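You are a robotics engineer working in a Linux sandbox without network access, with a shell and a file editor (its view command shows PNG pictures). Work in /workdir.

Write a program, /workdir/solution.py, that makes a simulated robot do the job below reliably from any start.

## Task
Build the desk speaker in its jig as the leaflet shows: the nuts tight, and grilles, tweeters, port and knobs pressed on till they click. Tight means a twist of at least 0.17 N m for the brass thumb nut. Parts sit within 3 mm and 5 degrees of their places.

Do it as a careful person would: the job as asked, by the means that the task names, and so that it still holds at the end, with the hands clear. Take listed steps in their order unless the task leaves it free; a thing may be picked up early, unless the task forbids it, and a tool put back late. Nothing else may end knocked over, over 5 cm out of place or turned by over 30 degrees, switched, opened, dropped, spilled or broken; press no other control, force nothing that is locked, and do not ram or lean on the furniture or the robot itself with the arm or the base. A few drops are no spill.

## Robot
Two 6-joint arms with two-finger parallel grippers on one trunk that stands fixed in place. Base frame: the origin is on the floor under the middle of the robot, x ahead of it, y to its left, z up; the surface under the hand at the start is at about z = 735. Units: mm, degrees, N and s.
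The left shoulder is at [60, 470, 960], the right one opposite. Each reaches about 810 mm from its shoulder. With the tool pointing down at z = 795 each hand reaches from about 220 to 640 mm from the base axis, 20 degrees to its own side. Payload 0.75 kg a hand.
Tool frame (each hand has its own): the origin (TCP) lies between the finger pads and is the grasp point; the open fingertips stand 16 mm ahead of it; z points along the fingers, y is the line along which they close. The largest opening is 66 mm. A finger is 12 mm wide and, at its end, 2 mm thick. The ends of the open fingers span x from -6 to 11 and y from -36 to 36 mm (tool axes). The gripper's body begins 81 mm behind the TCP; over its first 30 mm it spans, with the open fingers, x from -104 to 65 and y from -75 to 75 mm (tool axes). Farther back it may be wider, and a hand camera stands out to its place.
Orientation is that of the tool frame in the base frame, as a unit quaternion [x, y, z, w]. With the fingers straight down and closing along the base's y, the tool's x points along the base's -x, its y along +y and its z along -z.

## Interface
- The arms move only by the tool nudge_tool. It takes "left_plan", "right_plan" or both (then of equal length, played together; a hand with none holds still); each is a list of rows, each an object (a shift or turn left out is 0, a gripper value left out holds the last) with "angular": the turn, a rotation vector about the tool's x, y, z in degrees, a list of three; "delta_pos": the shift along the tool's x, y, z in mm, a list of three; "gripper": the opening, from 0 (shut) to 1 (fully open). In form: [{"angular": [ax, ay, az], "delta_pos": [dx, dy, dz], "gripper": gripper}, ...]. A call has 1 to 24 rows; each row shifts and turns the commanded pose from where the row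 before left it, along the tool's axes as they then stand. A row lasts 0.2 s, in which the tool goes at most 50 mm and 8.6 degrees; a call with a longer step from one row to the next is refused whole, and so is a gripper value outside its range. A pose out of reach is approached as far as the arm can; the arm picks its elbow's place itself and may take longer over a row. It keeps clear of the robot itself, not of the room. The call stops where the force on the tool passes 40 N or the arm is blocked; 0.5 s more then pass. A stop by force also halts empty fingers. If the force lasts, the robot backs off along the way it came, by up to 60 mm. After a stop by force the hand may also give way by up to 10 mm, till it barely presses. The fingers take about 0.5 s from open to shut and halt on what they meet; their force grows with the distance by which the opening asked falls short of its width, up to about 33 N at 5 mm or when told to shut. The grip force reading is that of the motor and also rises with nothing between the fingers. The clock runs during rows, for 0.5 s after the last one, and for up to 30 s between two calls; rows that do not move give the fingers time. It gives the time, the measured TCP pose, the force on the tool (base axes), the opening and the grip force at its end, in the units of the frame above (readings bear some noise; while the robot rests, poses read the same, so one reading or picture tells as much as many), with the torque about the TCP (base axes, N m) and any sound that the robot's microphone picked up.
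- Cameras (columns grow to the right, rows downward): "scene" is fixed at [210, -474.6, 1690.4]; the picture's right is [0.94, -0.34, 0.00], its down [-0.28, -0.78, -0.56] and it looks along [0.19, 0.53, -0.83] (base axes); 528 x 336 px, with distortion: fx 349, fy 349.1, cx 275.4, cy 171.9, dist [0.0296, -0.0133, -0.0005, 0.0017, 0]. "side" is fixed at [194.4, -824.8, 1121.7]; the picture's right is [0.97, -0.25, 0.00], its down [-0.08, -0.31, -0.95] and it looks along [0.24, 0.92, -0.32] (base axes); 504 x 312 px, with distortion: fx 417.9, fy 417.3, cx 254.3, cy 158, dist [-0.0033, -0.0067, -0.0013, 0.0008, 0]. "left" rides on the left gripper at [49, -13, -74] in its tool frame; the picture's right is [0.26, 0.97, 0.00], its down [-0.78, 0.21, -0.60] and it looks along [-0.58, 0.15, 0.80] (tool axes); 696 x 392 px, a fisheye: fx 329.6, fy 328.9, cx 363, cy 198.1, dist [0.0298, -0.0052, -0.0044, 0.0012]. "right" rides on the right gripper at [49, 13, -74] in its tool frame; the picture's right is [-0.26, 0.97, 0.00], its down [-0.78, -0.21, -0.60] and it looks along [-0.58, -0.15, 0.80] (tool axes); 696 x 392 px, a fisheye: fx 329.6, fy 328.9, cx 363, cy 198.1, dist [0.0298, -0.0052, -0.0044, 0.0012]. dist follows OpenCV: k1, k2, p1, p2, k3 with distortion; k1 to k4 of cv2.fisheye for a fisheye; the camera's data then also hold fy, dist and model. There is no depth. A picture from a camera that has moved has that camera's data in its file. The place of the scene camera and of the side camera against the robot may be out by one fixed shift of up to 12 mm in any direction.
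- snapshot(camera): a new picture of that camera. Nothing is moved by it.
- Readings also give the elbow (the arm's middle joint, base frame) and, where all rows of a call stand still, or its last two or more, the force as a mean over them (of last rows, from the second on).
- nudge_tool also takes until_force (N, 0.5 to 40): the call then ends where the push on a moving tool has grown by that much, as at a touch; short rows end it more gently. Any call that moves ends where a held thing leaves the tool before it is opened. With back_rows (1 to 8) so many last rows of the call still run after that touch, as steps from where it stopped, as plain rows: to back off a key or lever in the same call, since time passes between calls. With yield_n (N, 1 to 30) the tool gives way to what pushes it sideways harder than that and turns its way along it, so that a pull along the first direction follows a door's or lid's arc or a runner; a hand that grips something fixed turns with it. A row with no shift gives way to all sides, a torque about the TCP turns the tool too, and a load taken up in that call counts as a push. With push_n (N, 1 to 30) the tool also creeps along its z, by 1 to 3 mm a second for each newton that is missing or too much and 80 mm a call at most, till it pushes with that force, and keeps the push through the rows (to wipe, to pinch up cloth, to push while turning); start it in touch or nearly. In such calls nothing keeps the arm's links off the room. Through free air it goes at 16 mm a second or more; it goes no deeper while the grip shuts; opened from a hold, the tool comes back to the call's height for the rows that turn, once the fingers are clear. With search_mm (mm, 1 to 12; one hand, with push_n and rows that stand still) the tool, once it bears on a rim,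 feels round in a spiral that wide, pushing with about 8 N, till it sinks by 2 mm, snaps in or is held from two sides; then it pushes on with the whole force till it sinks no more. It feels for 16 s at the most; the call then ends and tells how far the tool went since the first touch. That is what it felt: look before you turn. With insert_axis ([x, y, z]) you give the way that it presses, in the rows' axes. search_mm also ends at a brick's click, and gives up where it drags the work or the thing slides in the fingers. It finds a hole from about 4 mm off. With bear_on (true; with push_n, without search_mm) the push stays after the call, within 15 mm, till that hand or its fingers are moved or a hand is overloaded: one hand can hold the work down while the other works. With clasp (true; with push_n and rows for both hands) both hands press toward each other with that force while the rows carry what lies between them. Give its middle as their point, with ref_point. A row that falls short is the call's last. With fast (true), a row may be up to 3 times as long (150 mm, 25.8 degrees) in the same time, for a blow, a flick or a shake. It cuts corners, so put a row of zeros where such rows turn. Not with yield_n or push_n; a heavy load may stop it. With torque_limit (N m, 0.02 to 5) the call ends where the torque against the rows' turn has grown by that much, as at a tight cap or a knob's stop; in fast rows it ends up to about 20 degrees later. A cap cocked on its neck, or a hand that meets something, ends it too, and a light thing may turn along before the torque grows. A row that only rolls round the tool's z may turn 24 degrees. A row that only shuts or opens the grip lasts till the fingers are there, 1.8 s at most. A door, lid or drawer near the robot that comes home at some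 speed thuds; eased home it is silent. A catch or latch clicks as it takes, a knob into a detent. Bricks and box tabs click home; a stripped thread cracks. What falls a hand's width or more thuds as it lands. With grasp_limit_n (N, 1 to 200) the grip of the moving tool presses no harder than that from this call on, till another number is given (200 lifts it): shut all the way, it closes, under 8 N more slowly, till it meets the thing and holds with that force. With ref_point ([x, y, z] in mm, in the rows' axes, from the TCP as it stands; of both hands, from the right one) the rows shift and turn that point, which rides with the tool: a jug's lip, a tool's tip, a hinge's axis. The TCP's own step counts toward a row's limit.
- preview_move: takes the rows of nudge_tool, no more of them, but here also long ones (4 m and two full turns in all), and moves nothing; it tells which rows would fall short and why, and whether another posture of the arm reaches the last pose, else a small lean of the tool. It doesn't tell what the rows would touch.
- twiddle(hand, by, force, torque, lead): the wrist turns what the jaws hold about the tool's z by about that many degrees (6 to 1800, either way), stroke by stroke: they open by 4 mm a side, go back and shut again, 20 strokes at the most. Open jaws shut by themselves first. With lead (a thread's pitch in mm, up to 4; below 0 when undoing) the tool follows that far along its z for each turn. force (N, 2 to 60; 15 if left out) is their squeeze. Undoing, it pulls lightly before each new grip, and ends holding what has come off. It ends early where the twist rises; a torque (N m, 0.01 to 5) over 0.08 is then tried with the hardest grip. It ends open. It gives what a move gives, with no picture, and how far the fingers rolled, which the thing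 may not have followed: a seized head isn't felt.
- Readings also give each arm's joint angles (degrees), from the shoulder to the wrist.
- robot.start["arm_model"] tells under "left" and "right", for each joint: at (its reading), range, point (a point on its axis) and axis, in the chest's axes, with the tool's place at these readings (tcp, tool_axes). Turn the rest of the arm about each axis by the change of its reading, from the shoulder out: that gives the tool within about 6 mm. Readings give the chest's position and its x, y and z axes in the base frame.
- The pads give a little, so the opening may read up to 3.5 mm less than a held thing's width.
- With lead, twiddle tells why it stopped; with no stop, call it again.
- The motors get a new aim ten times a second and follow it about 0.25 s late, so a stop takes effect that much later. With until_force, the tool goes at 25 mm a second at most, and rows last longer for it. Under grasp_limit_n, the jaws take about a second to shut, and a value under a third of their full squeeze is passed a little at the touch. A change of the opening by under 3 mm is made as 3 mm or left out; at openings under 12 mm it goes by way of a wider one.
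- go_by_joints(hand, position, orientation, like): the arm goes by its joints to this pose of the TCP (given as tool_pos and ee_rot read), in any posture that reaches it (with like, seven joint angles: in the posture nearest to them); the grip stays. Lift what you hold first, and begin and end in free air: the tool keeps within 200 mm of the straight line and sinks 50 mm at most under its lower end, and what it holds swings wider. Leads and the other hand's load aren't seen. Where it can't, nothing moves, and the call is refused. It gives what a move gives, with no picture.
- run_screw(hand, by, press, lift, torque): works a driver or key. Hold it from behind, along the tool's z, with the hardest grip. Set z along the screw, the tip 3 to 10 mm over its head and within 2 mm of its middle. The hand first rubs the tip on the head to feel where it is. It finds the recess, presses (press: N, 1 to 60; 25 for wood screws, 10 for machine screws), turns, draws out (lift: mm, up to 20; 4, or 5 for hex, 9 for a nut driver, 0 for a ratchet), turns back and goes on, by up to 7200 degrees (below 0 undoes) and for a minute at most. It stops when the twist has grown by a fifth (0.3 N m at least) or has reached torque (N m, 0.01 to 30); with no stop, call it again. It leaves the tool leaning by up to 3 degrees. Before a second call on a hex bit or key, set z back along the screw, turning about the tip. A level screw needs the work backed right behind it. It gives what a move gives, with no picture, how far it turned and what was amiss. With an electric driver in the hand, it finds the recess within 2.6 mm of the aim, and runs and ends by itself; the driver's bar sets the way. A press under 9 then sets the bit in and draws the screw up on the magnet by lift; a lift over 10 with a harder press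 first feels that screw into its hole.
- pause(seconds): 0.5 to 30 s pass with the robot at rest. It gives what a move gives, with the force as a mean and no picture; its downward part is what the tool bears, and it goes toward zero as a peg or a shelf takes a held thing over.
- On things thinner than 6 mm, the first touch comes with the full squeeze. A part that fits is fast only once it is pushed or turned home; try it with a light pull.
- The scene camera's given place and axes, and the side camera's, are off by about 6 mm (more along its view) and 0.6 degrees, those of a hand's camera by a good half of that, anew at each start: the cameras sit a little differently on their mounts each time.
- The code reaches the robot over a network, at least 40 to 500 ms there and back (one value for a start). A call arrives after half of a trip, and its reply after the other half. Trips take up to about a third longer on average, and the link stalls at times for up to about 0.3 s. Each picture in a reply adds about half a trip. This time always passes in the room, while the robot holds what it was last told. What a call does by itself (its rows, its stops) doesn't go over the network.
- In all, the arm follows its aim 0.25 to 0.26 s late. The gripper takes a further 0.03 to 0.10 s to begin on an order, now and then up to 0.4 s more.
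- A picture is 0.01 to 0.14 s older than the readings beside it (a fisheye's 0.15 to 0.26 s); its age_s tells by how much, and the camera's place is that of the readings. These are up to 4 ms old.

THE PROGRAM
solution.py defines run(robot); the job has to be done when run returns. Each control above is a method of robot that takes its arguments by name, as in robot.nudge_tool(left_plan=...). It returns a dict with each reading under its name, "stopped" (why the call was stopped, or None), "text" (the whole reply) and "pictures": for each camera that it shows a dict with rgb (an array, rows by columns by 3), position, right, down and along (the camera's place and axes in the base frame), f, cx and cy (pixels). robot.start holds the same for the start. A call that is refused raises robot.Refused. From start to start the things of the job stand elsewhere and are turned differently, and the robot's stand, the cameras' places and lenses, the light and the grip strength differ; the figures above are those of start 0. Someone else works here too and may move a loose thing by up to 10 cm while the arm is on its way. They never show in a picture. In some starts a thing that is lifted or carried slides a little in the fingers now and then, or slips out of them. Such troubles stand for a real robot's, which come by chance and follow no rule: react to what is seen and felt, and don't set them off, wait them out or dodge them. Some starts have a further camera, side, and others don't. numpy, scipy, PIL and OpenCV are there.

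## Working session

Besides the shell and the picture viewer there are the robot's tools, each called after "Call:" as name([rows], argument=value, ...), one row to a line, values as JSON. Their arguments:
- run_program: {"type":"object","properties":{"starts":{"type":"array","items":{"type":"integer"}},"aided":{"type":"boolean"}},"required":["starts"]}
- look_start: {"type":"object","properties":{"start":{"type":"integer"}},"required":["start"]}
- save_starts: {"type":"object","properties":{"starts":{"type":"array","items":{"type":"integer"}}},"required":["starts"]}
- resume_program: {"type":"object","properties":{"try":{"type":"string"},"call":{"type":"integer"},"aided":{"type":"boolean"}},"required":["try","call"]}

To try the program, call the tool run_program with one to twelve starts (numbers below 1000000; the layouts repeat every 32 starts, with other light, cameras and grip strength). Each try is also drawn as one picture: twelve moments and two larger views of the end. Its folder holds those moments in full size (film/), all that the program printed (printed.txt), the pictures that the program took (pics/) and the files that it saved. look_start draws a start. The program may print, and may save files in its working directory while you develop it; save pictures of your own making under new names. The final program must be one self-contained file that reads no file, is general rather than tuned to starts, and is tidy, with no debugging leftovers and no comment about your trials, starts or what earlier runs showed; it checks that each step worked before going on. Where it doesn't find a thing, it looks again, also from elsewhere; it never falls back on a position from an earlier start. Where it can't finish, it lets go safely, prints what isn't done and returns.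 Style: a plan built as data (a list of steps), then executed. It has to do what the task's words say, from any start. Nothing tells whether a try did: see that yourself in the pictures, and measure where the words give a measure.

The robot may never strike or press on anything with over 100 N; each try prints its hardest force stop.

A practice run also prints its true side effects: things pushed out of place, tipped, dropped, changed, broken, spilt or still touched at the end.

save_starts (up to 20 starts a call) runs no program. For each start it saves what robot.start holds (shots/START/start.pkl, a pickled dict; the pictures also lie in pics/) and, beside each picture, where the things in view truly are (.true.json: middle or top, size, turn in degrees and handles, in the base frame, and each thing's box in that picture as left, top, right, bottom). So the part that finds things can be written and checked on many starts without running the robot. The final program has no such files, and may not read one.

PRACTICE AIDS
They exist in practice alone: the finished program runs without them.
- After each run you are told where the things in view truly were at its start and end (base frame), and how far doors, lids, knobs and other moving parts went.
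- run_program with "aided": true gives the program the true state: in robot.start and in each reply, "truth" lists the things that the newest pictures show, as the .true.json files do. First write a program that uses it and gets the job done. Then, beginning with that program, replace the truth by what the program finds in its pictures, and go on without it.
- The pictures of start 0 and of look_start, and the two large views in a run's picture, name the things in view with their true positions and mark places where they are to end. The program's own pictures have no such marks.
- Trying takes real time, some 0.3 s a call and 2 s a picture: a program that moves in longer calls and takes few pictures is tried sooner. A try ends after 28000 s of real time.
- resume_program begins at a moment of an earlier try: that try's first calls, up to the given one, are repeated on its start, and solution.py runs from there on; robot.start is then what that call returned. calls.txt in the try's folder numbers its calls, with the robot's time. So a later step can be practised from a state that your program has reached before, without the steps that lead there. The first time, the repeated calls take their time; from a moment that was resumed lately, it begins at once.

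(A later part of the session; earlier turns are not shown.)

Call:
run_program(starts=[162,179,173,184,194,211,205,216,160,161,165,176], aided=true)

```text
start 162: the program ran to its end; ended at 661 s after 335 calls; force stops 0; side effects: ds pad0 is still touched; ds pad0 does not stay where it was left; picture: runs/024_start162/film.png
truly, at the start (base frame, mm): battery pack middle [338.0, 158.0, 744.0], turned 105.0 degrees; control amplifier middle [370.0, 28.0, 775.0], turned -17.0 degrees; ply divider middle [598.0, 335.0, 770.0], turned -90.0 degrees; damping pad middle [621.0, 547.0, 749.0], turned -29.0 degrees; ply divider middle [642.0, 335.0, 770.0], turned -90.0 degrees; damping pad middle [615.0, 444.0, 749.0], turned -81.0 degrees; front baffle middle [460.0, 408.0, 759.0], turned -90.0 degrees; full range driver middle [334.0, -217.0, 751.0], turned 80.0 degrees; full range driver middle [584.0, -315.0, 751.0], turned 88.0 degrees; brass thumb nut middle [646.0, 79.0, 741.0], turned 171.0 degrees; brass thumb nut middle [418.0, 156.0, 741.0], turned 8.0 degrees; brass thumb nut middle [469.0, -174.0, 741.0], turned 83.0 degrees; brass thumb nut middle [396.0, -267.0, 741.0], turned 4.0 degrees; driver grille middle [609.0, -122.0, 742.0], turned 170.0 degrees; driver grille middle [366.0, -338.0, 742.0], turned -122.0 degrees; small tweeter middle [470.0, -102.0, 747.0], turned -143.0 degrees
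truly, at the end (base frame, mm): battery pack middle [338.0, 158.0, 744.0], turned 105.0 degrees; control amplifier middle [349.0, 75.0, 775.0], turned -13.0 degrees; ply divider middle [530.0, 38.0, 774.0], turned 0.0 degrees; damping pad middle [533.0, 166.0, 827.0], turned -90.0 degrees; ply divider middle [530.0, 122.0, 774.0], turned 0.0 degrees; damping pad middle [535.0, 11.0, 758.0], turned 91.0 degrees; front baffle middle [460.0, 408.0, 759.0], turned -90.0 degrees; full range driver middle [334.0, -217.0, 751.0], turned 80.0 degrees; full range driver middle [584.0, -315.0, 751.0], turned 88.0 degrees; brass thumb nut middle [651.0, 258.0, 741.0], turned 158.0 degrees; brass thumb nut middle [418.0, 156.0, 741.0], turned 8.0 degrees; brass thumb nut middle [469.0, -174.0, 741.0], turned 83.0 degrees; brass thumb nut middle [396.0, -267.0, 741.0], turned 4.0 degrees; driver grille middle [609.0, -122.0, 742.0], turned 170.0 degrees; driver grille middle [366.0, -338.0, 742.0], turned -122.0 degrees; small tweeter middle [470.0, -102.0, 747.0], turned -143.0 degrees
the pad could not be brought to its place
~~~~^^^^^^^^^^^^^^^^
  File "solution.py", line 2409, in bed_down
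    aimed = self.insert(part, step)
  File "solution.py", line 2274, in insert
    aimed = self.line_up(part, step)
  File "solution.py", line 2236, in line_up
    view = self.arms.look(self.hold.side)
  File "solution.py", line 1224, in look
    return HandView(self.calibration, side, picture or self.snapshot(side), self.width(side))
                                                       ~~~~~~~~~~~~~^^^^^^
  File "solution.py", line 1219, in snapshot
    return dict(self.robot.snapshot(camera=side)["pictures"][side], joints=self.joints(side))
                ~~~~~~~~~~~~~~~~~~~^^^^^^^^^^^^^
  File "solution.py", line 2832, in call
    if _STATE["time"] > _STATE.get("limit", 2750): raise RuntimeError("time limit")
                                                   ^^^^^^^^^^^^^^^^^^^^^^^^^^^^^^^^
RuntimeError: time limit

robot 661 s, real 1121 s, 336 calls

start 179: the program ran to its end; ended at 662 s after 347 calls; force stops 18, the hardest at 66 N; side effects: ds pad0 is still touched; picture: runs/024_start179/film.png
truly, at the start (base frame, mm): battery pack middle [368.0, 321.0, 744.0], turned 76.0 degrees; control amplifier middle [390.0, 156.0, 775.0], turned -137.0 degrees; ply divider middle [598.0, 335.0, 770.0], turned -90.0 degrees; damping pad middle [610.0, 529.0, 749.0], turned -64.0 degrees; ply divider middle [642.0, 335.0, 770.0], turned -90.0 degrees; damping pad middle [610.0, 448.0, 749.0], turned -86.0 degrees; front baffle middle [460.0, 408.0, 759.0], turned -90.0 degrees; full range driver middle [470.0, -133.0, 751.0], turned -134.0 degrees; full range driver middle [355.0, -93.0, 751.0], turned 163.0 degrees; brass thumb nut middle [550.0, -189.0, 741.0], turned -91.0 degrees; brass thumb nut middle [380.0, -184.0, 741.0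], turned -104.0 degrees; brass thumb nut middle [634.0, 45.0, 741.0], turned 80.0 degrees; brass thumb nut middle [554.0, -342.0, 741.0], turned -87.0 degrees; driver grille middle [660.0, -394.0, 742.0], turned -77.0 degrees; driver grille middle [544.0, -253.0, 742.0], turned -77.0 degrees; small tweeter middle [448.0, -274.0, 747.0], turned -78.0 degrees
truly, at the end (base frame, mm): battery pack middle [368.0, 321.0, 744.0], turned 76.0 degrees; control amplifier middle [391.0, 155.0, 775.0], turned -136.0 degrees; ply divider middle [531.0, 39.0, 774.0], turned 0.0 degrees; damping pad middle [609.0, 529.0, 862.0], turned -65.0 degrees; ply divider middle [531.0, 123.0, 774.0], turned 0.0 degrees; damping pad middle [535.0, 12.0, 758.0], turned 90.0 degrees; front baffle middle [461.0, 474.0, 757.0], turned -90.0 degrees; full range driver middle [470.0, -133.0, 751.0], turned -134.0 degrees; full range driver middle [394.0, -49.0, 751.0], turned 165.0 degrees; brass thumb nut middle [550.0, -189.0, 741.0], turned -91.0 degrees; brass thumb nut middle [380.0, -184.0, 741.0], turned -104.0 degrees; brass thumb nut middle [640.0, 252.0, 741.0], turned 67.0 degrees; brass thumb nut middle [554.0, -342.0, 741.0], turned -87.0 degrees; driver grille middle [660.0, -394.0, 742.0], turned -77.0 degrees; driver grille middle [544.0, -253.0, 742.0], turned -77.0 degrees; small tweeter middle [448.0, -274.0, 747.0], turned -78.0 degrees
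the pad could not be brought to its place
, line 1181, in follow
    if not self.play(motion if opening is None else motion.grip(opening, wait=False)):
           ~~~~~~~~~^^^^^^^^^^^^^^^^^^^^^^^^^^^^^^^^^^^^^^^^^^^^^^^^^^^^^^^^^^^^^^^^^
  File "solution.py", line 1154, in play
    self.call("nudge_tool", **options, **{
    ~~~~~~~~~^^^^^^^^^^^^^^^^^^^^^^^^^^^^^
        motion.side + "_plan": motion.rows[first:first + MOST_ROWS] for motion in motions})
        ^^^^^^^^^^^^^^^^^^^^^^^^^^^^^^^^^^^^^^^^^^^^^^^^^^^^^^^^^^^^^^^^^^^^^^^^^^^^^^^^^^^
  File "solution.py", line 1129, in call
    self.reply = getattr(self.robot, control)(**arguments)
                 ~~~~~~~~~~~~~~~~~~~~~~~~~~~~^^^^^^^^^^^^^
  File "solution.py", line 2832, in call
    if _STATE["time"] > _STATE.get("limit", 2750): raise RuntimeError("time limit")
                                                   ^^^^^^^^^^^^^^^^^^^^^^^^^^^^^^^^
RuntimeError: time limit

robot 662 s, real 1130 s, 348 calls

start 173: the program ran to its end; ended at 573 s after 288 calls; force stops 1, the hardest at 40 N; side effects: none; picture: runs/024_start173/film.png
truly, at the start (base frame, mm): battery pack middle [334.0, 344.0, 744.0], turned -6.0 degrees; control amplifier middle [388.0, 198.0, 775.0], turned 22.0 degrees; ply divider middle [598.0, 385.0, 770.0], turned -90.0 degrees; damping pad middle [622.0, 605.0, 749.0], turned 67.0 degrees; ply divider middle [642.0, 385.0, 770.0], turned -90.0 degrees; damping pad middle [631.0, 503.0, 749.0], turned -173.0 degrees; front baffle middle [460.0, 458.0, 759.0], turned -90.0 degrees; full range driver middle [491.0, -62.0, 751.0], turned 150.0 degrees; full range driver middle [515.0, -280.0, 751.0], turned -73.0 degrees; brass thumb nut middle [372.0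, 28.0, 741.0], turned 82.0 degrees; brass thumb nut middle [322.0, 12.0, 741.0], turned 96.0 degrees; brass thumb nut middle [368.0, -183.0, 741.0], turned -76.0 degrees; brass thumb nut middle [567.0, -398.0, 741.0], turned -87.0 degrees; driver grille middle [590.0, -94.0, 742.0], turned -60.0 degrees; driver grille middle [593.0, -186.0, 742.0], turned -87.0 degrees; small tweeter middle [620.0, -330.0, 747.0], turned -176.0 degrees
truly, at the end (base frame, mm): battery pack middle [334.0, 344.0, 744.0], turned -6.0 degrees; control amplifier middle [396.0, 98.0, 775.0], turned 28.0 degrees; ply divider middle [531.0, 88.0, 774.0], turned 0.0 degrees; damping pad middle [531.0, 214.0, 758.0], turned 91.0 degrees; ply divider middle [531.0, 171.0, 774.0], turned 0.0 degrees; damping pad middle [530.0, 46.0, 758.0], turned -90.0 degrees; front baffle middle [460.0, 458.0, 759.0], turned -90.0 degrees; full range driver middle [491.0, -62.0, 751.0], turned 150.0 degrees; full range driver middle [515.0, -280.0, 751.0], turned -73.0 degrees; brass thumb nut middle [372.0, 28.0, 741.0], turned 82.0 degrees; brass thumb nut middle [322.0, 12.0, 741.0], turned 96.0 degrees; brass thumb nut middle [368.0, -183.0, 741.0], turned -76.0 degrees; brass thumb nut middle [567.0, -398.0, 741.0], turned -87.0 degrees; driver grille middle [590.0, -94.0, 742.0], turned -60.0 degrees; driver grille middle [593.0, -186.0, 742.0], turned -87.0 degrees; small tweeter middle [620.0, -330.0, 747.0], turned -176.0 degrees
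robot 573 s, real 981 s, 288 calls

start 184: the program ran to its end; ended at 562 s after 324 calls; force stops 0; side effects: none; picture: runs/024_start184/film.png
truly, at the start (base frame, mm): battery pack middle [327.0, 392.0, 744.0], turned -70.0 degrees; control amplifier middle [401.0, 128.0, 775.0], turned 153.0 degrees; ply divider middle [598.0, 385.0, 770.0], turned -90.0 degrees; damping pad middle [591.0, 583.0, 749.0], turned -120.0 degrees; ply divider middle [642.0, 385.0, 770.0], turned -90.0 degrees; damping pad middle [601.0, 501.0, 749.0], turned -87.0 degrees; front baffle middle [460.0, 458.0, 759.0], turned -90.0 degrees; full range driver middle [388.0, -212.0, 751.0], turned -75.0 degrees; full range driver middle [549.0, -110.0, 751.0], turned 79.0 degrees; brass thumb nut middle [350.0, 298.0, 741.0], turned 73.0 degrees; brass thumb nut middle [367.0, -140.0, 741.0], turned 74.0 degrees; brass thumb nut middle [646.0, 74.0, 741.0], turned -82.0 degrees; brass thumb nut middle [479.0, -53.0, 741.0], turned -30.0 degrees; driver grille middle [632.0, -78.0, 742.0], turned 103.0 degrees; driver grille middle [484.0, -222.0, 742.0], turned -151.0 degrees; small tweeter middle [404.0, 10.0, 747.0], turned 42.0 degrees
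truly, at the end (base frame, mm): battery pack middle [327.0, 392.0, 744.0], turned -70.0 degrees; control amplifier middle [403.0, 127.0, 775.0], turned 153.0 degrees; ply divider middle [530.0, 88.0, 774.0], turned 0.0 degrees; damping pad middle [529.0, 60.0, 758.0], turned -90.0 degrees; ply divider middle [530.0, 172.0, 774.0], turned 0.0 degrees; damping pad middle [530.0, 215.0, 758.0], turned -89.0 degrees; front baffle middle [460.0, 458.0, 759.0], turned -90.0 degrees; full range driver middle [388.0, -212.0, 751.0], turned -75.0 degrees; full range driver middle [549.0, -110.0, 751.0], turned 79.0 degrees; brass thumb nut middle [350.0, 298.0, 741.0], turned 73.0 degrees; brass thumb nut middle [367.0, -140.0, 741.0], turned 74.0 degrees; brass thumb nut middle [651.0, 305.0, 741.0], turned -68.0 degrees; brass thumb nut middle [479.0, -53.0, 741.0], turned -30.0 degrees; driver grille middle [632.0, -78.0, 742.0], turned 103.0 degrees; driver grille middle [484.0, -222.0, 742.0], turned -151.0 degrees; small tweeter middle [404.0, 10.0, 747.0], turned 42.0 degrees
the pad could not be brought to its place
robot 562 s, real 1001 s, 324 calls

start 194: the program ran to its end; ended at 400 s after 223 calls; force stops 0; side effects: none; picture: runs/024_start194/film.png
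truly, at the start (base frame, mm): battery pack middle [338.0, 158.0, 744.0], turned 105.0 degrees; control amplifier middle [370.0, 28.0, 775.0], turned -17.0 degrees; ply divider middle [598.0, 335.0, 770.0], turned -90.0 degrees; damping pad middle [621.0, 547.0, 749.0], turned -29.0 degrees; ply divider middle [642.0, 335.0, 770.0], turned -90.0 degrees; damping pad middle [615.0, 444.0, 749.0], turned -81.0 degrees; front baffle middle [460.0, 408.0, 759.0], turned -90.0 degrees; full range driver middle [334.0, -217.0, 751.0], turned 80.0 degrees; full range driver middle [584.0, -315.0, 751.0], turned 88.0 degrees; brass thumb nut middle [646.0, 79.0, 741.0], turned 171.0 degrees; brass thumb nut middle [418.0, 156.0, 741.0], turned 8.0 degrees; brass thumb nut middle [469.0, -174.0, 741.0], turned 83.0 degrees; brass thumb nut middle [396.0, -267.0, 741.0], turned 4.0 degrees; driver grille middle [609.0, -122.0, 742.0], turned 170.0 degrees; driver grille middle [366.0, -338.0, 742.0], turned -122.0 degrees; small tweeter middle [470.0, -102.0, 747.0], turned -143.0 degrees
truly, at the end (base frame, mm): battery pack middle [338.0, 158.0, 744.0], turned 105.0 degrees; control amplifier middle [370.0, 26.0, 775.0], turned -16.0 degrees; ply divider middle [530.0, 38.0, 774.0], turned 0.0 degrees; damping pad middle [621.0, 547.0, 749.0], turned -29.0 degrees; ply divider middle [529.0, 122.0, 774.0], turned 1.0 degrees; damping pad middle [530.0, 164.0, 758.0], turned -89.0 degrees; front baffle middle [460.0, 408.0, 759.0], turned -90.0 degrees; full range driver middle [334.0, -217.0, 751.0], turned 80.0 degrees; full range driver middle [584.0, -315.0, 751.0], turned 88.0 degrees; brass thumb nut middle [649.0, 260.0, 741.0], turned 159.0 degrees; brass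 thumb nut middle [418.0, 156.0, 741.0], turned 8.0 degrees; brass thumb nut middle [469.0, -174.0, 741.0], turned 83.0 degrees; brass thumb nut middle [396.0, -267.0, 741.0], turned 4.0 degrees; driver grille middle [366.0, -338.0, 742.0], turned -122.0 degrees; small tweeter middle [470.0, -102.0, 747.0], turned -143.0 degrees; small tweeter middle [385.0, -106.0, 747.0], turned -134.0 degrees
the pad could not be brought to its place
robot 400 s, real 781 s, 223 calls

start 211: the program ran to its end; ended at 661 s after 320 calls; force stops 8, the hardest at 47 N; side effects: none; picture: runs/024_start211/film.png
truly, at the start (base frame, mm): battery pack middle [368.0, 321.0, 744.0], turned 76.0 degrees; control amplifier middle [390.0, 156.0, 775.0], turned -137.0 degrees; ply divider middle [598.0, 335.0, 770.0], turned -90.0 degrees; damping pad middle [609.0, 529.0, 749.0], turned -64.0 degrees; ply divider middle [642.0, 335.0, 770.0], turned -90.0 degrees; damping pad middle [610.0, 448.0, 749.0], turned -86.0 degrees; front baffle middle [460.0, 408.0, 759.0], turned -90.0 degrees; full range driver middle [470.0, -132.0, 751.0], turned -134.0 degrees; full range driver middle [355.0, -93.0, 751.0], turned 163.0 degrees; brass thumb nut middle [550.0, -189.0, 741.0], turned -91.0 degrees; brass thumb nut middle [380.0, -184.0, 741.0], turned -104.0 degrees; brass thumb nut middle [634.0, 45.0, 741.0], turned 80.0 degrees; brass thumb nut middle [554.0, -341.0, 741.0], turned -87.0 degrees; driver grille middle [660.0, -394.0, 742.0], turned -77.0 degrees; driver grille middle [544.0, -253.0, 742.0], turned -77.0 degrees; small tweeter middle [448.0, -274.0, 747.0], turned -78.0 degrees
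truly, at the end (base frame, mm): battery pack middle [368.0, 321.0, 744.0], turned 76.0 degrees; control amplifier middle [391.0, 156.0, 775.0], turned -136.0 degrees; ply divider middle [531.0, 39.0, 774.0], turned 0.0 degrees; damping pad middle [609.0, 529.0, 749.0], turned -64.0 degrees; ply divider middle [531.0, 123.0, 774.0], turned 0.0 degrees; damping pad middle [538.0, 11.0, 758.0], turned 89.0 degrees; front baffle middle [460.0, 408.0, 759.0], turned -90.0 degrees; full range driver middle [470.0, -132.0, 751.0], turned -134.0 degrees; full range driver middle [355.0, -93.0, 751.0], turned 163.0 degrees; brass thumb nut middle [550.0, -189.0, 741.0], turned -91.0 degrees; brass thumb nut middle [380.0, -184.0, 741.0], turned -104.0 degrees; brass thumb nut middle [638.0, 250.0, 741.0], turned 68.0 degrees; brass thumb nut middle [554.0, -341.0, 741.0], turned -87.0 degrees; driver grille middle [660.0, -394.0, 742.0], turned -77.0 degrees; driver grille middle [544.0, -253.0, 742.0], turned -77.0 degrees; small tweeter middle [448.0, -274.0, 747.0], turned -78.0 degrees
, line 1181, in follow
    if not self.play(motion if opening is None else motion.grip(opening, wait=False)):
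           ~~~~~~~~~^^^^^^^^^^^^^^^^^^^^^^^^^^^^^^^^^^^^^^^^^^^^^^^^^^^^^^^^^^^^^^^^^
  File "solution.py", line 1154, in play
    self.call("nudge_tool", **options, **{
    ~~~~~~~~~^^^^^^^^^^^^^^^^^^^^^^^^^^^^^
        motion.side + "_plan": motion.rows[first:first + MOST_ROWS] for motion in motions})
        ^^^^^^^^^^^^^^^^^^^^^^^^^^^^^^^^^^^^^^^^^^^^^^^^^^^^^^^^^^^^^^^^^^^^^^^^^^^^^^^^^^^
  File "solution.py", line 1129, in call
    self.reply = getattr(self.robot, control)(**arguments)
                 ~~~~~~~~~~~~~~~~~~~~~~~~~~~~^^^^^^^^^^^^^
  File "solution.py", line 2832, in call
    if _STATE["time"] > _STATE.get("limit", 2750): raise RuntimeError("time limit")
                                                   ^^^^^^^^^^^^^^^^^^^^^^^^^^^^^^^^
RuntimeError: time limit

robot 661 s, real 1126 s, 321 calls

start 205: the program ran to its end; ended at 660 s after 318 calls; force stops 0; side effects: ds cabinet is still touched; ds divider1 is still touched; picture: runs/024_start205/film.png
truly, at the start (base frame, mm): battery pack middle [334.0, 344.0, 744.0], turned -6.0 degrees; control amplifier middle [388.0, 198.0, 775.0], turned 22.0 degrees; ply divider middle [598.0, 385.0, 770.0], turned -90.0 degrees; damping pad middle [622.0, 605.0, 749.0], turned 67.0 degrees; ply divider middle [642.0, 385.0, 770.0], turned -90.0 degrees; damping pad middle [631.0, 503.0, 749.0], turned -173.0 degrees; front baffle middle [460.0, 458.0, 759.0], turned -90.0 degrees; full range driver middle [491.0, -62.0, 751.0], turned 150.0 degrees; full range driver middle [515.0, -280.0, 751.0], turned -73.0 degrees; brass thumb nut middle [372.0, 28.0, 741.0], turned 82.0 degrees; brass thumb nut middle [322.0, 12.0, 741.0], turned 96.0 degrees; brass thumb nut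 middle [368.0, -183.0, 741.0], turned -76.0 degrees; brass thumb nut middle [567.0, -398.0, 741.0], turned -87.0 degrees; driver grille middle [590.0, -94.0, 742.0], turned -60.0 degrees; driver grille middle [593.0, -186.0, 742.0], turned -87.0 degrees; small tweeter middle [620.0, -330.0, 747.0], turned -176.0 degrees
truly, at the end (base frame, mm): battery pack middle [334.0, 344.0, 744.0], turned -6.0 degrees; control amplifier middle [389.0, 196.0, 775.0], turned 22.0 degrees; ply divider middle [530.0, 89.0, 774.0], turned 0.0 degrees; damping pad middle [529.0, 216.0, 758.0], turned 90.0 degrees; ply divider middle [530.0, 173.0, 774.0], turned 0.0 degrees; damping pad middle [534.0, 57.0, 758.0], turned 92.0 degrees; front baffle middle [460.0, 458.0, 759.0], turned -90.0 degrees; full range driver middle [491.0, -62.0, 751.0], turned 150.0 degrees; full range driver middle [515.0, -280.0, 751.0], turned -73.0 degrees; brass thumb nut middle [372.0, 28.0, 741.0], turned 82.0 degrees; brass thumb nut middle [322.0, 12.0, 741.0], turned 96.0 degrees; brass thumb nut middle [368.0, -183.0, 741.0], turned -76.0 degrees; brass thumb nut middle [567.0, -398.0, 741.0], turned -87.0 degrees; driver grille middle [590.0, -94.0, 742.0], turned -60.0 degrees; driver grille middle [593.0, -186.0, 742.0], turned -87.0 degrees; small tweeter middle [620.0, -330.0, 747.0], turned -176.0 degrees
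the pad could not be brought to its place
~~~~~^^^^^^^^^^^^^^^^^^^^
  File "solution.py", line 1169, in squeeze
    self.play(Motion(self, side).grip(0), grasp_limit_n=force)
    ~~~~~~~~~^^^^^^^^^^^^^^^^^^^^^^^^^^^^^^^^^^^^^^^^^^^^^^^^^
  File "solution.py", line 1154, in play
    self.call("nudge_tool", **options, **{
    ~~~~~~~~~^^^^^^^^^^^^^^^^^^^^^^^^^^^^^
        motion.side + "_plan": motion.rows[first:first + MOST_ROWS] for motion in motions})
        ^^^^^^^^^^^^^^^^^^^^^^^^^^^^^^^^^^^^^^^^^^^^^^^^^^^^^^^^^^^^^^^^^^^^^^^^^^^^^^^^^^^
  File "solution.py", line 1129, in call
    self.reply = getattr(self.robot, control)(**arguments)
                 ~~~~~~~~~~~~~~~~~~~~~~~~~~~~^^^^^^^^^^^^^
  File "solution.py", line 2832, in call
    if _STATE["time"] > _STATE.get("limit", 2750): raise RuntimeError("time limit")
                                                   ^^^^^^^^^^^^^^^^^^^^^^^^^^^^^^^^
RuntimeError: time limit

robot 660 s, real 1121 s, 319 calls

start 216: the program ran to its end; ended at 634 s after 316 calls; force stops 3, the hardest at 44 N; side effects: none; picture: runs/024_start216/film.png
truly, at the start (base frame, mm): battery pack middle [327.0, 392.0, 744.0], turned -70.0 degrees; control amplifier middle [401.0, 128.0, 775.0], turned 153.0 degrees; ply divider middle [598.0, 385.0, 770.0], turned -90.0 degrees; damping pad middle [592.0, 583.0, 749.0], turned -120.0 degrees; ply divider middle [642.0, 385.0, 770.0], turned -90.0 degrees; damping pad middle [601.0, 501.0, 749.0], turned -87.0 degrees; front baffle middle [460.0, 458.0, 759.0], turned -90.0 degrees; full range driver middle [387.0, -213.0, 751.0], turned -75.0 degrees; full range driver middle [548.0, -110.0, 751.0], turned 79.0 degrees; brass thumb nut middle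 [351.0, 298.0, 741.0], turned 73.0 degrees; brass thumb nut middle [367.0, -140.0, 741.0], turned 74.0 degrees; brass thumb nut middle [646.0, 74.0, 741.0], turned -82.0 degrees; brass thumb nut middle [479.0, -53.0, 741.0], turned -30.0 degrees; driver grille middle [632.0, -78.0, 742.0], turned 103.0 degrees; driver grille middle [484.0, -222.0, 742.0], turned -151.0 degrees; small tweeter middle [404.0, 10.0, 747.0], turned 42.0 degrees
truly, at the end (base frame, mm): battery pack middle [327.0, 392.0, 744.0], turned -70.0 degrees; control amplifier middle [403.0, 126.0, 775.0], turned 153.0 degrees; ply divider middle [531.0, 88.0, 774.0], turned 0.0 degrees; damping pad middle [535.0, 60.0, 758.0], turned -91.0 degrees; ply divider middle [530.0, 171.0, 774.0], turned 0.0 degrees; damping pad middle [529.0, 214.0, 758.0], turned -89.0 degrees; front baffle middle [460.0, 458.0, 759.0], turned -90.0 degrees; full range driver middle [387.0, -213.0, 751.0], turned -75.0 degrees; full range driver middle [548.0, -110.0, 751.0], turned 79.0 degrees; brass thumb nut middle [351.0, 298.0, 741.0], turned 73.0 degrees; brass thumb nut middle [367.0, -140.0, 741.0], turned 74.0 degrees; brass thumb nut middle [650.0, 305.0, 741.0], turned -68.0 degrees; brass thumb nut middle [479.0, -53.0, 741.0], turned -30.0 degrees; driver grille middle [632.0, -78.0, 742.0], turned 103.0 degrees; driver grille middle [484.0, -222.0, 742.0], turned -151.0 degrees; small tweeter middle [404.0, 10.0, 747.0], turned 42.0 degrees
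the pad could not be brought to its place
robot 634 s, real 1063 s, 316 calls

start 160: the program ran to its end; ended at 437 s after 216 calls; force stops 0; side effects: none; picture: runs/024_start160/film.png
truly, at the start (base frame, mm): battery pack middle [319.0, 266.0, 744.0], turned 20.0 degrees; control amplifier middle [321.0, 65.0, 775.0], turned -80.0 degrees; ply divider middle [548.0, 385.0, 770.0], turned -90.0 degrees; damping pad middle [545.0, 579.0, 749.0], turned 102.0 degrees; ply divider middle [592.0, 385.0, 770.0], turned -90.0 degrees; damping pad middle [541.0, 491.0, 749.0], turned -81.0 degrees; front baffle middle [410.0, 458.0, 759.0], turned -90.0 degrees; full range driver middle [528.0, -330.0, 751.0], turned -145.0 degrees; full range driver middle [341.0, -150.0, 751.0], turned -66.0 degrees; brass thumb nut middle [355.0, -9.0, 741.0], turned -10.0 degrees; brass thumb nut middle [402.0, -45.0, 741.0], turned -98.0 degrees; brass thumb nut middle [403.0, -278.0, 741.0], turned 38.0 degrees; brass thumb nut middle [344.0, -83.0, 741.0], turned -163.0 degrees; driver grille middle [301.0, -252.0, 742.0], turned -19.0 degrees; driver grille middle [458.0, -124.0, 742.0], turned 176.0 degrees; small tweeter middle [500.0, -223.0, 747.0], turned -67.0 degrees
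truly, at the end (base frame, mm): battery pack middle [319.0, 266.0, 744.0], turned 20.0 degrees; control amplifier middle [322.0, 64.0, 775.0], turned -80.0 degrees; ply divider middle [479.0, 88.0, 774.0], turned 0.0 degrees; damping pad middle [479.0, 215.0, 758.0], turned 89.0 degrees; ply divider middle [479.0, 172.0, 774.0], turned 0.0 degrees; damping pad middle [480.0, 46.0, 758.0], turned -90.0 degrees; front baffle middle [410.0, 458.0, 759.0], turned -90.0 degrees; full range driver middle [528.0, -330.0, 751.0], turned -145.0 degrees; full range driver middle [341.0, -150.0, 751.0], turned -66.0 degrees; brass thumb nut middle [355.0, -9.0, 741.0], turned -10.0 degrees; brass thumb nut middle [402.0, -45.0, 741.0], turned -98.0 degrees; brass thumb nut middle [403.0, -278.0, 741.0], turned 38.0 degrees; brass thumb nut middle [344.0, -83.0, 741.0], turned -163.0 degrees; driver grille middle [301.0, -252.0, 742.0], turned -19.0 degrees; driver grille middle [458.0, -124.0, 742.0], turned 176.0 degrees; small tweeter middle [500.0, -223.0, 747.0], turned -67.0 degrees
robot 437 s, real 833 s, 216 calls

start 161: the program ran to its end; ended at 451 s after 215 calls; force stops 0; side effects: none; picture: runs/024_start161/film.png
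truly, at the start (base frame, mm): battery pack middle [357.0, 185.0, 744.0], turned 99.0 degrees; control amplifier middle [285.0, 70.0, 775.0], turned 104.0 degrees; ply divider middle [548.0, 335.0, 770.0], turned -90.0 degrees; damping pad middle [544.0, 543.0, 749.0], turned -154.0 degrees; ply divider middle [592.0, 335.0, 770.0], turned -90.0 degrees; damping pad middle [549.0, 447.0, 749.0], turned -84.0 degrees; front baffle middle [410.0, 408.0, 759.0], turned -90.0 degrees; full range driver middle [464.0, -122.0, 751.0], turned -82.0 degrees; full range driver middle [392.0, -251.0, 751.0], turned -15.0 degrees; brass thumb nut middle [368.0, -31.0, 741.0], turned -89.0 degrees; brass thumb nut middle [319.0, -143.0, 741.0], turned -97.0 degrees; brass thumb nut middle [391.0, -104.0, 741.0], turned 105.0 degrees; brass thumb nut middle [296.0, 164.0, 741.0], turned -170.0 degrees; driver grille middle [586.0, -127.0, 742.0], turned 11.0 degrees; driver grille middle [562.0, -251.0, 742.0], turned -92.0 degrees; small tweeter middle [349.0, -345.0, 747.0], turned -67.0 degrees
truly, at the end (base frame, mm): battery pack middle [357.0, 185.0, 744.0], turned 99.0 degrees; control amplifier middle [285.0, 70.0, 775.0], turned 104.0 degrees; ply divider middle [480.0, 37.0, 774.0], turned 0.0 degrees; damping pad middle [482.0, -5.0, 758.0], turned -89.0 degrees; ply divider middle [480.0, 121.0, 774.0], turned 0.0 degrees; damping pad middle [480.0, 163.0, 758.0], turned -90.0 degrees; front baffle middle [410.0, 408.0, 759.0], turned -90.0 degrees; full range driver middle [464.0, -122.0, 751.0], turned -82.0 degrees; full range driver middle [392.0, -251.0, 751.0], turned -15.0 degrees; brass thumb nut middle [368.0, -31.0, 741.0], turned -89.0 degrees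; brass thumb nut middle [319.0, -143.0, 741.0], turned -97.0 degrees; brass thumb nut middle [391.0, -104.0, 741.0], turned 105.0 degrees; brass thumb nut middle [296.0, 164.0, 741.0], turned -170.0 degrees; driver grille middle [586.0, -127.0, 742.0], turned 11.0 degrees; driver grille middle [562.0, -251.0, 742.0], turned -92.0 degrees; small tweeter middle [349.0, -345.0, 747.0], turned -67.0 degrees
robot 451 s, real 803 s, 215 calls

start 165: the program ran to its end; ended at 345 s after 189 calls; force stops 0; side effects: none; picture: runs/024_start165/film.png
truly, at the start (base frame, mm): battery pack middle [395.0, 128.0, 744.0], turned 147.0 degrees; control amplifier middle [344.0, 0.0, 775.0], turned 95.0 degrees; ply divider middle [598.0, 285.0, 770.0], turned -90.0 degrees; damping pad middle [612.0, 474.0, 749.0], turned 99.0 degrees; ply divider middle [642.0, 285.0, 770.0], turned -90.0 degrees; damping pad middle [603.0, 395.0, 749.0], turned -79.0 degrees; front baffle middle [460.0, 358.0, 759.0], turned -90.0 degrees; full range driver middle [417.0, -80.0, 751.0], turned -93.0 degrees; full range driver middle [484.0, -206.0, 751.0], turned 82.0 degrees; brass thumb nut middle [429.0, 62.0, 741.0], turned -2.0 degrees; brass thumb nut middle [577.0, -216.0, 741.0], turned -62.0 degrees; brass thumb nut middle [422.0, 9.0, 741.0], turned 76.0 degrees; brass thumb nut middle [511.0, -270.0, 741.0], turned 51.0 degrees; driver grille middle [394.0, -161.0, 742.0], turned 25.0 degrees; driver grille middle [604.0, -392.0, 742.0], turned -176.0 degrees; small tweeter middle [454.0, -334.0, 747.0], turned 25.0 degrees
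truly, at the end (base frame, mm): battery pack middle [395.0, 128.0, 744.0], turned 147.0 degrees; control amplifier middle [344.0, 0.0, 775.0], turned 95.0 degrees; ply divider middle [530.0, -12.0, 774.0], turned 0.0 degrees; damping pad middle [612.0, 474.0, 749.0], turned 99.0 degrees; ply divider middle [529.0, 72.0, 774.0], turned 0.0 degrees; damping pad middle [529.0, 114.0, 758.0], turned -89.0 degrees; front baffle middle [460.0, 358.0, 759.0], turned -90.0 degrees; full range driver middle [417.0, -80.0, 751.0], turned -93.0 degrees; full range driver middle [484.0, -206.0, 751.0], turned 82.0 degrees; brass thumb nut middle [429.0, 62.0, 741.0], turned -2.0 degrees; brass thumb nut middle [577.0, -216.0, 741.0], turned -62.0 degrees; brass thumb nut middle [422.0, 9.0, 741.0], turned 76.0 degrees; brass thumb nut middle [511.0, -270.0, 741.0], turned 51.0 degrees; driver grille middle [394.0, -161.0, 742.0], turned 25.0 degrees; driver grille middle [604.0, -392.0, 742.0], turned -176.0 degrees; small tweeter middle [454.0, -334.0, 747.0], turned 25.0 degrees
the pad could not be brought to its place
robot 345 s, real 745 s, 189 calls

start 176: the program ran to its end; ended at 494 s after 247 calls; force stops 0; side effects: none; picture: runs/024_start176/film.png
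truly, at the start (base frame, mm): battery pack middle [357.0, 44.0, 744.0], turned -6.0 degrees; control amplifier middle [336.0, -33.0, 775.0], turned 164.0 degrees; ply divider middle [548.0, 185.0, 770.0], turned -90.0 degrees; damping pad middle [544.0, 387.0, 749.0], turned -104.0 degrees; ply divider middle [592.0, 185.0, 770.0], turned -90.0 degrees; damping pad middle [545.0, 297.0, 749.0], turned -84.0 degrees; front baffle middle [410.0, 258.0, 759.0], turned -90.0 degrees; full range driver middle [586.0, -457.0, 751.0], turned -72.0 degrees; full range driver middle [374.0, -366.0, 751.0], turned 37.0 degrees; brass thumb nut middle [353.0, -125.0, 741.0], turned 148.0 degrees; brass thumb nut middle [495.0, -268.0, 741.0], turned -100.0 degrees; brass thumb nut middle [515.0, -418.0, 741.0], turned 60.0 degrees; brass thumb nut middle [451.0, -381.0, 741.0], turned 143.0 degrees; driver grille middle [328.0, -512.0, 742.0], turned 7.0 degrees; driver grille middle [583.0, -536.0, 742.0], turned 2.0 degrees; small tweeter middle [349.0, -263.0, 747.0], turned 156.0 degrees
truly, at the end (base frame, mm): battery pack middle [357.0, 44.0, 744.0], turned -6.0 degrees; control amplifier middle [336.0, -33.0, 775.0], turned 164.0 degrees; ply divider middle [481.0, -112.0, 774.0], turned 0.0 degrees; damping pad middle [479.0, 14.0, 758.0], turned -90.0 degrees; ply divider middle [480.0, -29.0, 774.0], turned 0.0 degrees; damping pad middle [480.0, -156.0, 758.0], turned 90.0 degrees; front baffle middle [410.0, 258.0, 759.0], turned -90.0 degrees; full range driver middle [586.0, -457.0, 751.0], turned -72.0 degrees; full range driver middle [374.0, -366.0, 751.0], turned 37.0 degrees; brass thumb nut middle [353.0, -125.0, 741.0], turned 148.0 degrees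; brass thumb nut middle [495.0, -268.0, 741.0], turned -100.0 degrees; brass thumb nut middle [515.0, -418.0, 741.0], turned 60.0 degrees; brass thumb nut middle [451.0, -381.0, 741.0], turned 143.0 degrees; driver grille middle [328.0, -512.0, 742.0], turned 7.0 degrees; driver grille middle [583.0, -536.0, 742.0], turned 2.0 degrees; small tweeter middle [349.0, -263.0, 747.0], turned 156.0 degrees
robot 494 s, real 865 s, 247 calls
```

```bash
cd /workdir; for s in 165 194; do echo == $s; grep -E "^[0-9]+ [0-9]+s (LEG|LOST|TROUBLE|FAILED|SWEEP|look for|places|kind|lacking)" runs/024_start$s/trace.txt | awk '/kind pad/{p=1} p' | cut -c1-190 | head -24; done
```

```text
== 165
18 31s kind pad
18 31s places [([0.91, 0.74, 0.62], [608.0, 475.0]), ([0.89, 0.78, 0.74], [598.0, 397.0]), ([0.6], [586.0, 371.0])]
18 31s lacking []
18 31s LEG divider 5.73 slide_in left 28 0 [596.8 288.5 740.0] -89.73 [530.3 -11.1 743.1] 0.27
50 123s LEG divider 4.72 slide_in left 16 0 [640.8 288.7 740.0] -89.73 [529.9 72.9 743.1] 0.27
85 187s LOST pad it is out of reach
88 195s look for pad [608.4 475.3 735.0] 0.78 (0 [608.5 476.6 735.6] 8.93)
91 199s look for pad [608.5 476.6 735.6] 0.98 (0 [607.7 476.4 736.3] 8.79)
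91 199s LOST pad it is out of reach
94 203s look for pad [607.7 476.4 735.0] 0.86 (0 [609.2 475.7 733.5] 9.15)
97 207s look for pad [609.2 475.7 733.5] 1.02 (0 [607.7 476.5 736.2] 8.94)
97 207s LOST pad it is out of reach
100 211s look for pad [607.7 476.5 735.0] 0.78 (0 [608.4 476.5 735.2] 9.07)
103 215s look for pad [608.4 476.5 735.2] 0.96 (0 [607.9 476.5 736.1] 8.81)
103 215s LOST pad it is out of reach
106 219s look for pad [607.9 476.5 735.0] 0.92 (0 [608.9 476.0 733.8] 8.82)
109 223s look for pad [608.9 476.0 733.8] 1.02 (0 [607.7 476.6 736.2] 8.89)
109 223s LOST pad it is out of reach
112 227s look for pad [607.7 476.6 735.0] 0.90 (0 [609.3 475.8 733.1] 9.02)
115 231s look for pad [609.3 475.8 733.1] 1.02 (0 [607.9 476.1 736.1] 8.81)
115 231s LOST pad it is out of reach
118 235s look for pad [607.9 476.1 735.0] 0.84 (0 [608.9 475.9 733.6] 8.81)
121 239s look for pad [608.9 475.9 733.6] 1.04 (0 [608.0 476.4 736.2] 8.80)
121 239s LOST pad it is out of reach
== 194
18 29s kind pad
18 29s places [([0.85, 0.83, 0.78], [612.0, 443.0]), ([0.69, 0.56], [615.0, 549.0]), ([0.47], [641.0, 451.0])]
18 29s lacking []
18 29s SWEEP 1 180.00 [116.8 -50.7] 189.00 [('nut', [645.0, 262.0])]
18 29s LEG amplifier 14.59 sweep left 40 0 [367.5 31.0 735.0] -106.96 [645.2 32.8 735.0] 1.94
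61 145s kind nut
61 145s places [([0.9, 0.88, 0.86], [647.0, 265.0])]
61 145s LEG divider 1.60 slide_in left 8 0 [595.8 340.5 740.0] -89.86 [528.4 41.2 743.1] 0.15
91 202s LEG divider 2.80 slide_in left 0 0 [639.8 340.6 740.0] -89.86 [528.1 125.2 743.1] 0.15
121 256s LOST pad it is out of reach
124 263s look for pad [612.0 443.1 735.0] 1.00 (0 [611.6 446.5 733.3] 8.92)
127 267s look for pad [611.6 446.5 733.3] 1.06 (0 [610.8 446.8 734.9] 9.09)
127 267s LOST pad it is out of reach
130 271s look for pad [610.8 446.8 735.0] 0.92 (0 [611.8 446.5 732.5] 9.18)
133 274s look for pad [611.8 446.5 732.5] 1.05 (0 [610.8 446.8 735.3] 8.95)
133 274s LOST pad it is out of reach
136 278s look for pad [610.8 446.8 735.0] 0.92 (0 [611.8 446.3 733.0] 9.02)
139 282s look for pad [611.8 446.3 733.0] 1.08 (0 [610.7 446.7 735.1] 8.93)
139 282s LOST pad it is out of reach
142 286s look for pad [610.7 446.7 735.0] 0.93 (0 [611.6 446.2 732.8] 8.89)
145 290s look for pad [611.6 446.2 732.8] 1.04 (0 [610.6 446.7 735.0] 9.06)
145 290s LOST pad it is out of reach
148 293s look for pad [610.6 446.7 735.0] 1.00 (0 [611.5 446.4 733.1] 8.85)
151 297s look for pad [611.5 446.4 733.1] 1.07 (0 [610.8 447.0 734.5] 8.93)
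```

```bash
cd /workdir; for s in 162 179 173 184 211 205 216 160 161 176; do echo == $s; grep -E "^[0-9]+ [0-9]+s (LEG pad|LOST|TROUBLE|FAILED|seated pad|down|shut)" runs/024_start$s/trace.txt | awk '/LEG pad/{p=1} p' | awk '{ if ($3=="seated") printf "\n  %s seen %s %s %s yaw %s", $1,$8,$9,$10,$13; else if ($3=="LEG") printf "\n %s LEG %s %s %s %s", $1,$5,$6,$7,$8; else if ($3=="shut") printf " shut %s", $4; else if ($3=="down") printf " down %s %s %s", $4,$5,$6; else printf "\n  %s", $0}' | head -14; echo; done | cut -c1-150
```

```text
== 162

 136 LEG 30.15 set_down left 0 down [0.59 0.70 1.51] shut 40.20
 151 LEG 25.14 bed_down right 28 down [1.37 0.85 0.88] shut 39.80
  182 seen [2.18 -0.21 0.19 yaw 0.20] down [-2.24 0.38 -2.75]
  190 seen [2.13 -0.27 0.18 yaw 0.23] down [-1.18 0.13 -2.68]
  198 seen [2.41 -0.45 0.21 yaw -0.13] down [-2.91 -0.70 -2.76]
  206 seen [2.38 -0.36 0.21 yaw 0.05] down [-2.65 0.33 -3.44]
  214 seen [2.79 -0.34 0.24 yaw -0.30] down [-3.66 -0.57 -2.12] shut 0.00
  223 seen [5.02 1.04 0.42 yaw 1.47] down [-1.92 0.96 -3.61]
  230 seen [5.05 -0.59 0.45 yaw 1.38] down [-1.81 0.47 -1.81] shut 0.40
  239 seen [4.87 1.11 0.40 yaw 0.26] down [-1.86 -0.07 -3.30]
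  247 seen [4.92 2.71 0.40 yaw 0.53] down [-1.96 0.60 -4.07]
  255 seen [4.90 1.68 0.40 yaw 0.48] down [-2.88 1.74 -3.17]
  263 seen [4.88 0.23 0.42 yaw 0.23]

== 179

 150 LEG 24.01 set_down left 0 down [1.57 0.50 2.87] shut 41.90
 165 LEG 18.89 bed_down right 24 down [1.07 0.70 -0.31] shut 40.00
  197 seen [2.20 0.58 0.15 yaw 0.30] down [-1.91 0.60 -2.17] shut 0.00
  206 seen [3.97 14.8 0.11 yaw -0.48] down [-4.97 2.50 -20.0]
  214 seen [6.08 14.7 -1.11 yaw -0.18] down [-6.07 5.92 -26.7]
  221 seen [4.10 14.8 0.04 yaw -0.34] down [-5.68 2.58 -20.2]
  229 seen [4.11 15.0 0.04 yaw -0.01] down [1.41 1.93 -25.0]
  237 seen [4.12 14.9 0.04 yaw -0.31] down [-0.08 1.64 -23.5]
  245 seen [5.90 14.7 -1.00 yaw -0.43] down [-2.22 2.64 -23.6]
  253 seen [6.00 14.8 -1.02 yaw -0.24] down [-3.06 1.59 -23.2]
  261 seen [6.02 14.6 -1.06 yaw -0.40] down [-4.96 1.28 -21.4]
  269 seen [4.13 14.8 0.04 yaw -0.20] down [-3.92 1.73 -20.9]
  277 seen [6.19 14.7 -1.11 yaw -0.27]

== 173

 154 LEG 18.31 bed_down left 24 down [0.12 -1.63 1.23] shut 41.00
  187 seen [-0.31 -0.89 -0.04 yaw -0.19] down [-6.14 -8.33 -23.1]
  194 seen [-0.21 -0.92 -0.03 yaw -0.38] down [-1.44 -1.07 -2.24]
  201 seen [-0.22 -1.24 -0.03 yaw -0.18] down [-1.43 -1.00 -2.35]
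  208 seen [-0.08 -1.74 -0.03 yaw -0.25] down [-1.32 -1.58 -2.01] shut 41.80
  219 seen [1.99 -0.14 0.15 yaw -0.33] down [-2.78 -1.15 -2.41]
  226 seen [2.01 -0.16 0.15 yaw -0.41] down [-2.96 -1.70 -2.86]
  233 seen [2.02 -0.11 0.15 yaw -0.16] down [-3.21 -1.73 -3.14]
  240 seen [2.03 -0.11 0.15 yaw -0.23] down [-1.72 -0.78 -1.44] shut 41.20
  251 seen [-0.27 0.93 -0.01 yaw -0.13]
 251 LEG 1.38 bed_down left 0 down [1.97 -0.94 1.99] shut 41.00
  286 seen [0.18 0.07 -0.09 yaw 1.21]
== 184

 120 LEG 18.54 bed_down left 24 down [-0.05 0.43 -1.06] shut 40.20
  149 seen [-0.39 0.98 -0.01 yaw 0.69] down [-2.60 0.50 -2.11] shut 0.80
  158 seen [1.23 13.9 -1.11 yaw -0.30] down [-4.09 -6.05 -9.70]
  165 seen [1.21 13.9 -1.01 yaw -0.19] down [-4.46 -5.97 -7.54]
  172 seen [1.35 14.0 -1.18 yaw 0.06] down [-3.71 -5.80 -10.7]
  179 seen [1.22 14.1 -1.10 yaw -0.09] down [-4.05 -6.17 -10.0]
  186 seen [1.04 13.9 -1.03 yaw -0.23] down [-3.54 -5.34 -11.2]
  193 seen [1.21 14.2 -1.11 yaw 0.03] down [-3.75 -6.13 -10.4]
  200 seen [1.20 14.0 -1.11 yaw -0.24] down [-4.30 -5.04 -10.1]
  207 seen [0.86 14.0 -0.81 yaw -0.17] down [-3.95 -5.87 -10.3]
  214 seen [0.90 14.0 -0.88 yaw -0.24] down [-4.07 -5.52 -10.4]
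  221 seen [1.14 14.0 -1.05 yaw -0.03]
  221 415s TROUBLE pad it sits askew

== 211

 153 LEG 23.94 set_down left 0 down [1.04 0.16 1.45] shut 40.60
 168 LEG 18.94 bed_down right 24 down [0.24 0.29 1.48] shut 38.60
  204 seen [2.19 0.45 0.16 yaw -0.37] down [-2.22 -0.14 -1.89] shut 41.00
  215 seen [2.44 -0.04 0.19 yaw -0.76] down [-1.45 -0.70 -2.53]
  223 seen [2.99 -0.13 0.23 yaw -0.56] down [-1.29 -1.12 -2.22]
  230 seen [3.32 -0.45 0.27 yaw -0.68] down [-1.54 0.35 -1.67] shut 0.00
  238 seen [7.43 12.8 -0.10 yaw -1.63] down [-2.54 3.69 -19.2]
  246 seen [8.56 13.5 -0.68 yaw -0.73] down [-6.83 3.95 -20.2]
  254 seen [7.34 -0.34 -0.22 yaw -2.76] down [3.77 -1.86 -6.02]
  261 seen [8.04 13.1 -0.42 yaw -1.33] down [-0.95 3.92 -22.5]
  269 seen [8.29 13.2 -0.51 yaw -1.11] down [-7.95 8.33 -25.9]
  276 seen [7.48 12.8 -0.12 yaw -1.19] down [-3.74 1.93 -17.3]
  284 seen [7.92 12.9 -0.30 yaw -1.12]

== 205

 124 LEG 17.30 bed_down left -20 down [-0.57 -0.46 0.65] shut 42.20
  163 seen [5.17 10.9 0.26 yaw 1.97] down [-0.49 5.08 -6.26]
  169 seen [5.17 11.0 0.47 yaw 1.81] down [0.40 5.28 -4.70]
  175 seen [5.23 10.9 0.18 yaw 1.90] down [-0.00 4.79 -6.31]
  181 seen [5.05 11.0 0.52 yaw 2.08] down [-0.18 4.70 -5.22]
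  187 seen [5.22 11.0 0.02 yaw 1.92] down [0.83 5.14 -5.80]
  193 seen [5.16 11.0 0.06 yaw 1.94] down [-0.45 4.43 -5.80]
  199 seen [5.28 11.0 -0.03 yaw 2.04] down [-0.15 4.70 -6.49]
  205 seen [5.34 11.0 0.02 yaw 2.06] down [-0.23 5.01 -6.28]
  211 seen [5.06 11.0 0.65 yaw 1.92] down [-0.62 5.25 -5.78]
  217 seen [4.90 11.1 1.24 yaw 1.92] down [1.36 4.73 -6.50]
  223 seen [5.08 11.1 0.55 yaw 2.03]
  223 492s TROUBLE pad it sits askew

== 216

 123 LEG 18.43 bed_down left 24 down [0.46 0.08 0.24] shut 40.00
  149 seen [3.32 0.59 0.27 yaw -0.36] down [-0.84 -0.85 -3.23]
  156 seen [3.33 0.17 0.26 yaw -0.47] down [-8.38 -6.50 -13.7]
  163 seen [3.38 0.08 0.27 yaw -0.35] down [-9.93 -8.16 -12.8]
  170 seen [3.61 0.12 0.29 yaw -0.32] down [0.47 -0.32 -2.11] shut 0.00
  178 seen [6.56 14.1 -0.72 yaw -1.33] down [-1.02 -7.51 -9.08]
  185 seen [7.40 14.5 -1.28 yaw -1.12] down [-0.38 -8.39 -9.33]
  192 seen [6.61 14.1 -0.71 yaw -1.20] down [-0.78 -7.89 -8.92]
  199 seen [6.55 14.3 -0.77 yaw -1.01] down [-1.01 -8.15 -9.35]
  206 seen [6.35 14.3 -0.51 yaw -1.27] down [-1.03 -7.65 -9.71]
  213 seen [6.70 14.4 -0.79 yaw -1.27] down [-7.73 -8.84 -26.0]
  220 seen [7.05 14.2 -0.82 yaw -0.93]
  220 468s TROUBLE pad it sits askew

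== 160

 129 LEG 4.10 bed_down left 8 down [-0.37 0.63 0.20] shut 42.20
  165 seen [-1.23 -0.73 0.94 yaw -0.40] down [1.33 0.63 -1.05] shut 39.40
  177 seen [-0.32 0.62 1.14 yaw -0.05]
 177 LEG 1.77 bed_down left 0 down [0.57 0.18 0.85] shut 39.40
  206 seen [-0.04 0.94 0.22 yaw 0.55] down [0.37 -1.54 -0.21] shut 41.70
  214 seen [-0.13 0.81 0.28 yaw -0.78]
== 161

 80 LEG 23.78 bed_down left 28 down [0.46 -1.44 0.30] shut 39.50
  114 seen [1.96 0.93 0.18 yaw 0.44] down [-3.28 0.04 -4.62]
  122 seen [1.94 0.89 0.18 yaw 0.33] down [-3.00 -0.43 -3.67]
  130 seen [1.93 0.97 0.18 yaw 0.54] down [-3.06 -0.50 -5.88]
  138 seen [1.93 1.01 0.18 yaw 0.43] down [-3.37 -0.13 -4.72]
  146 seen [1.88 0.84 0.18 yaw 0.50] down [-3.92 -0.08 -4.64]
  154 seen [1.93 0.83 0.18 yaw 0.54] down [-5.13 -1.11 -7.05]
  162 seen [1.89 0.86 0.18 yaw 0.45] down [-1.55 0.61 -3.22]
  170 seen [1.87 1.04 0.18 yaw 0.77] down [-2.82 -0.08 -4.15]
  178 seen [2.26 0.58 0.21 yaw 0.41] down [-2.68 0.41 -3.59]
  186 seen [2.27 0.39 0.20 yaw 0.40]
 186 LEG 1.80 bed_down left 0 down [0.21 -0.04 -0.40] shut 42.20
  213 seen [-0.10 -0.27 0.70 yaw -0.08]
== 176

 113 LEG 12.40 set_down left 24
  117 257s LOST pad it is not where it was
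 123 LEG 15.13 set_down left 28 down [-0.86 -1.44 -0.96] shut 39.80
 138 LEG 2.26 bed_down right 0 down [-0.42 1.32 1.57] shut 40.90
  180 seen [1.31 -0.37 -0.11 yaw -0.74] down [2.06 0.89 -0.04] shut 40.90
  194 seen [0.61 1.07 0.10 yaw -0.59] down [0.43 -0.58 -0.18] shut 40.90
  203 seen [-1.14 0.78 0.07 yaw 0.13] down [-0.32 0.03 -0.26] shut 41.70
  214 seen [-0.08 -0.79 -0.18 yaw 0.25]
 214 LEG 4.45 bed_down left 8 down [-0.43 1.32 0.40] shut 40.60
  244 seen [-0.58 0.26 0.26 yaw 0.73]
```

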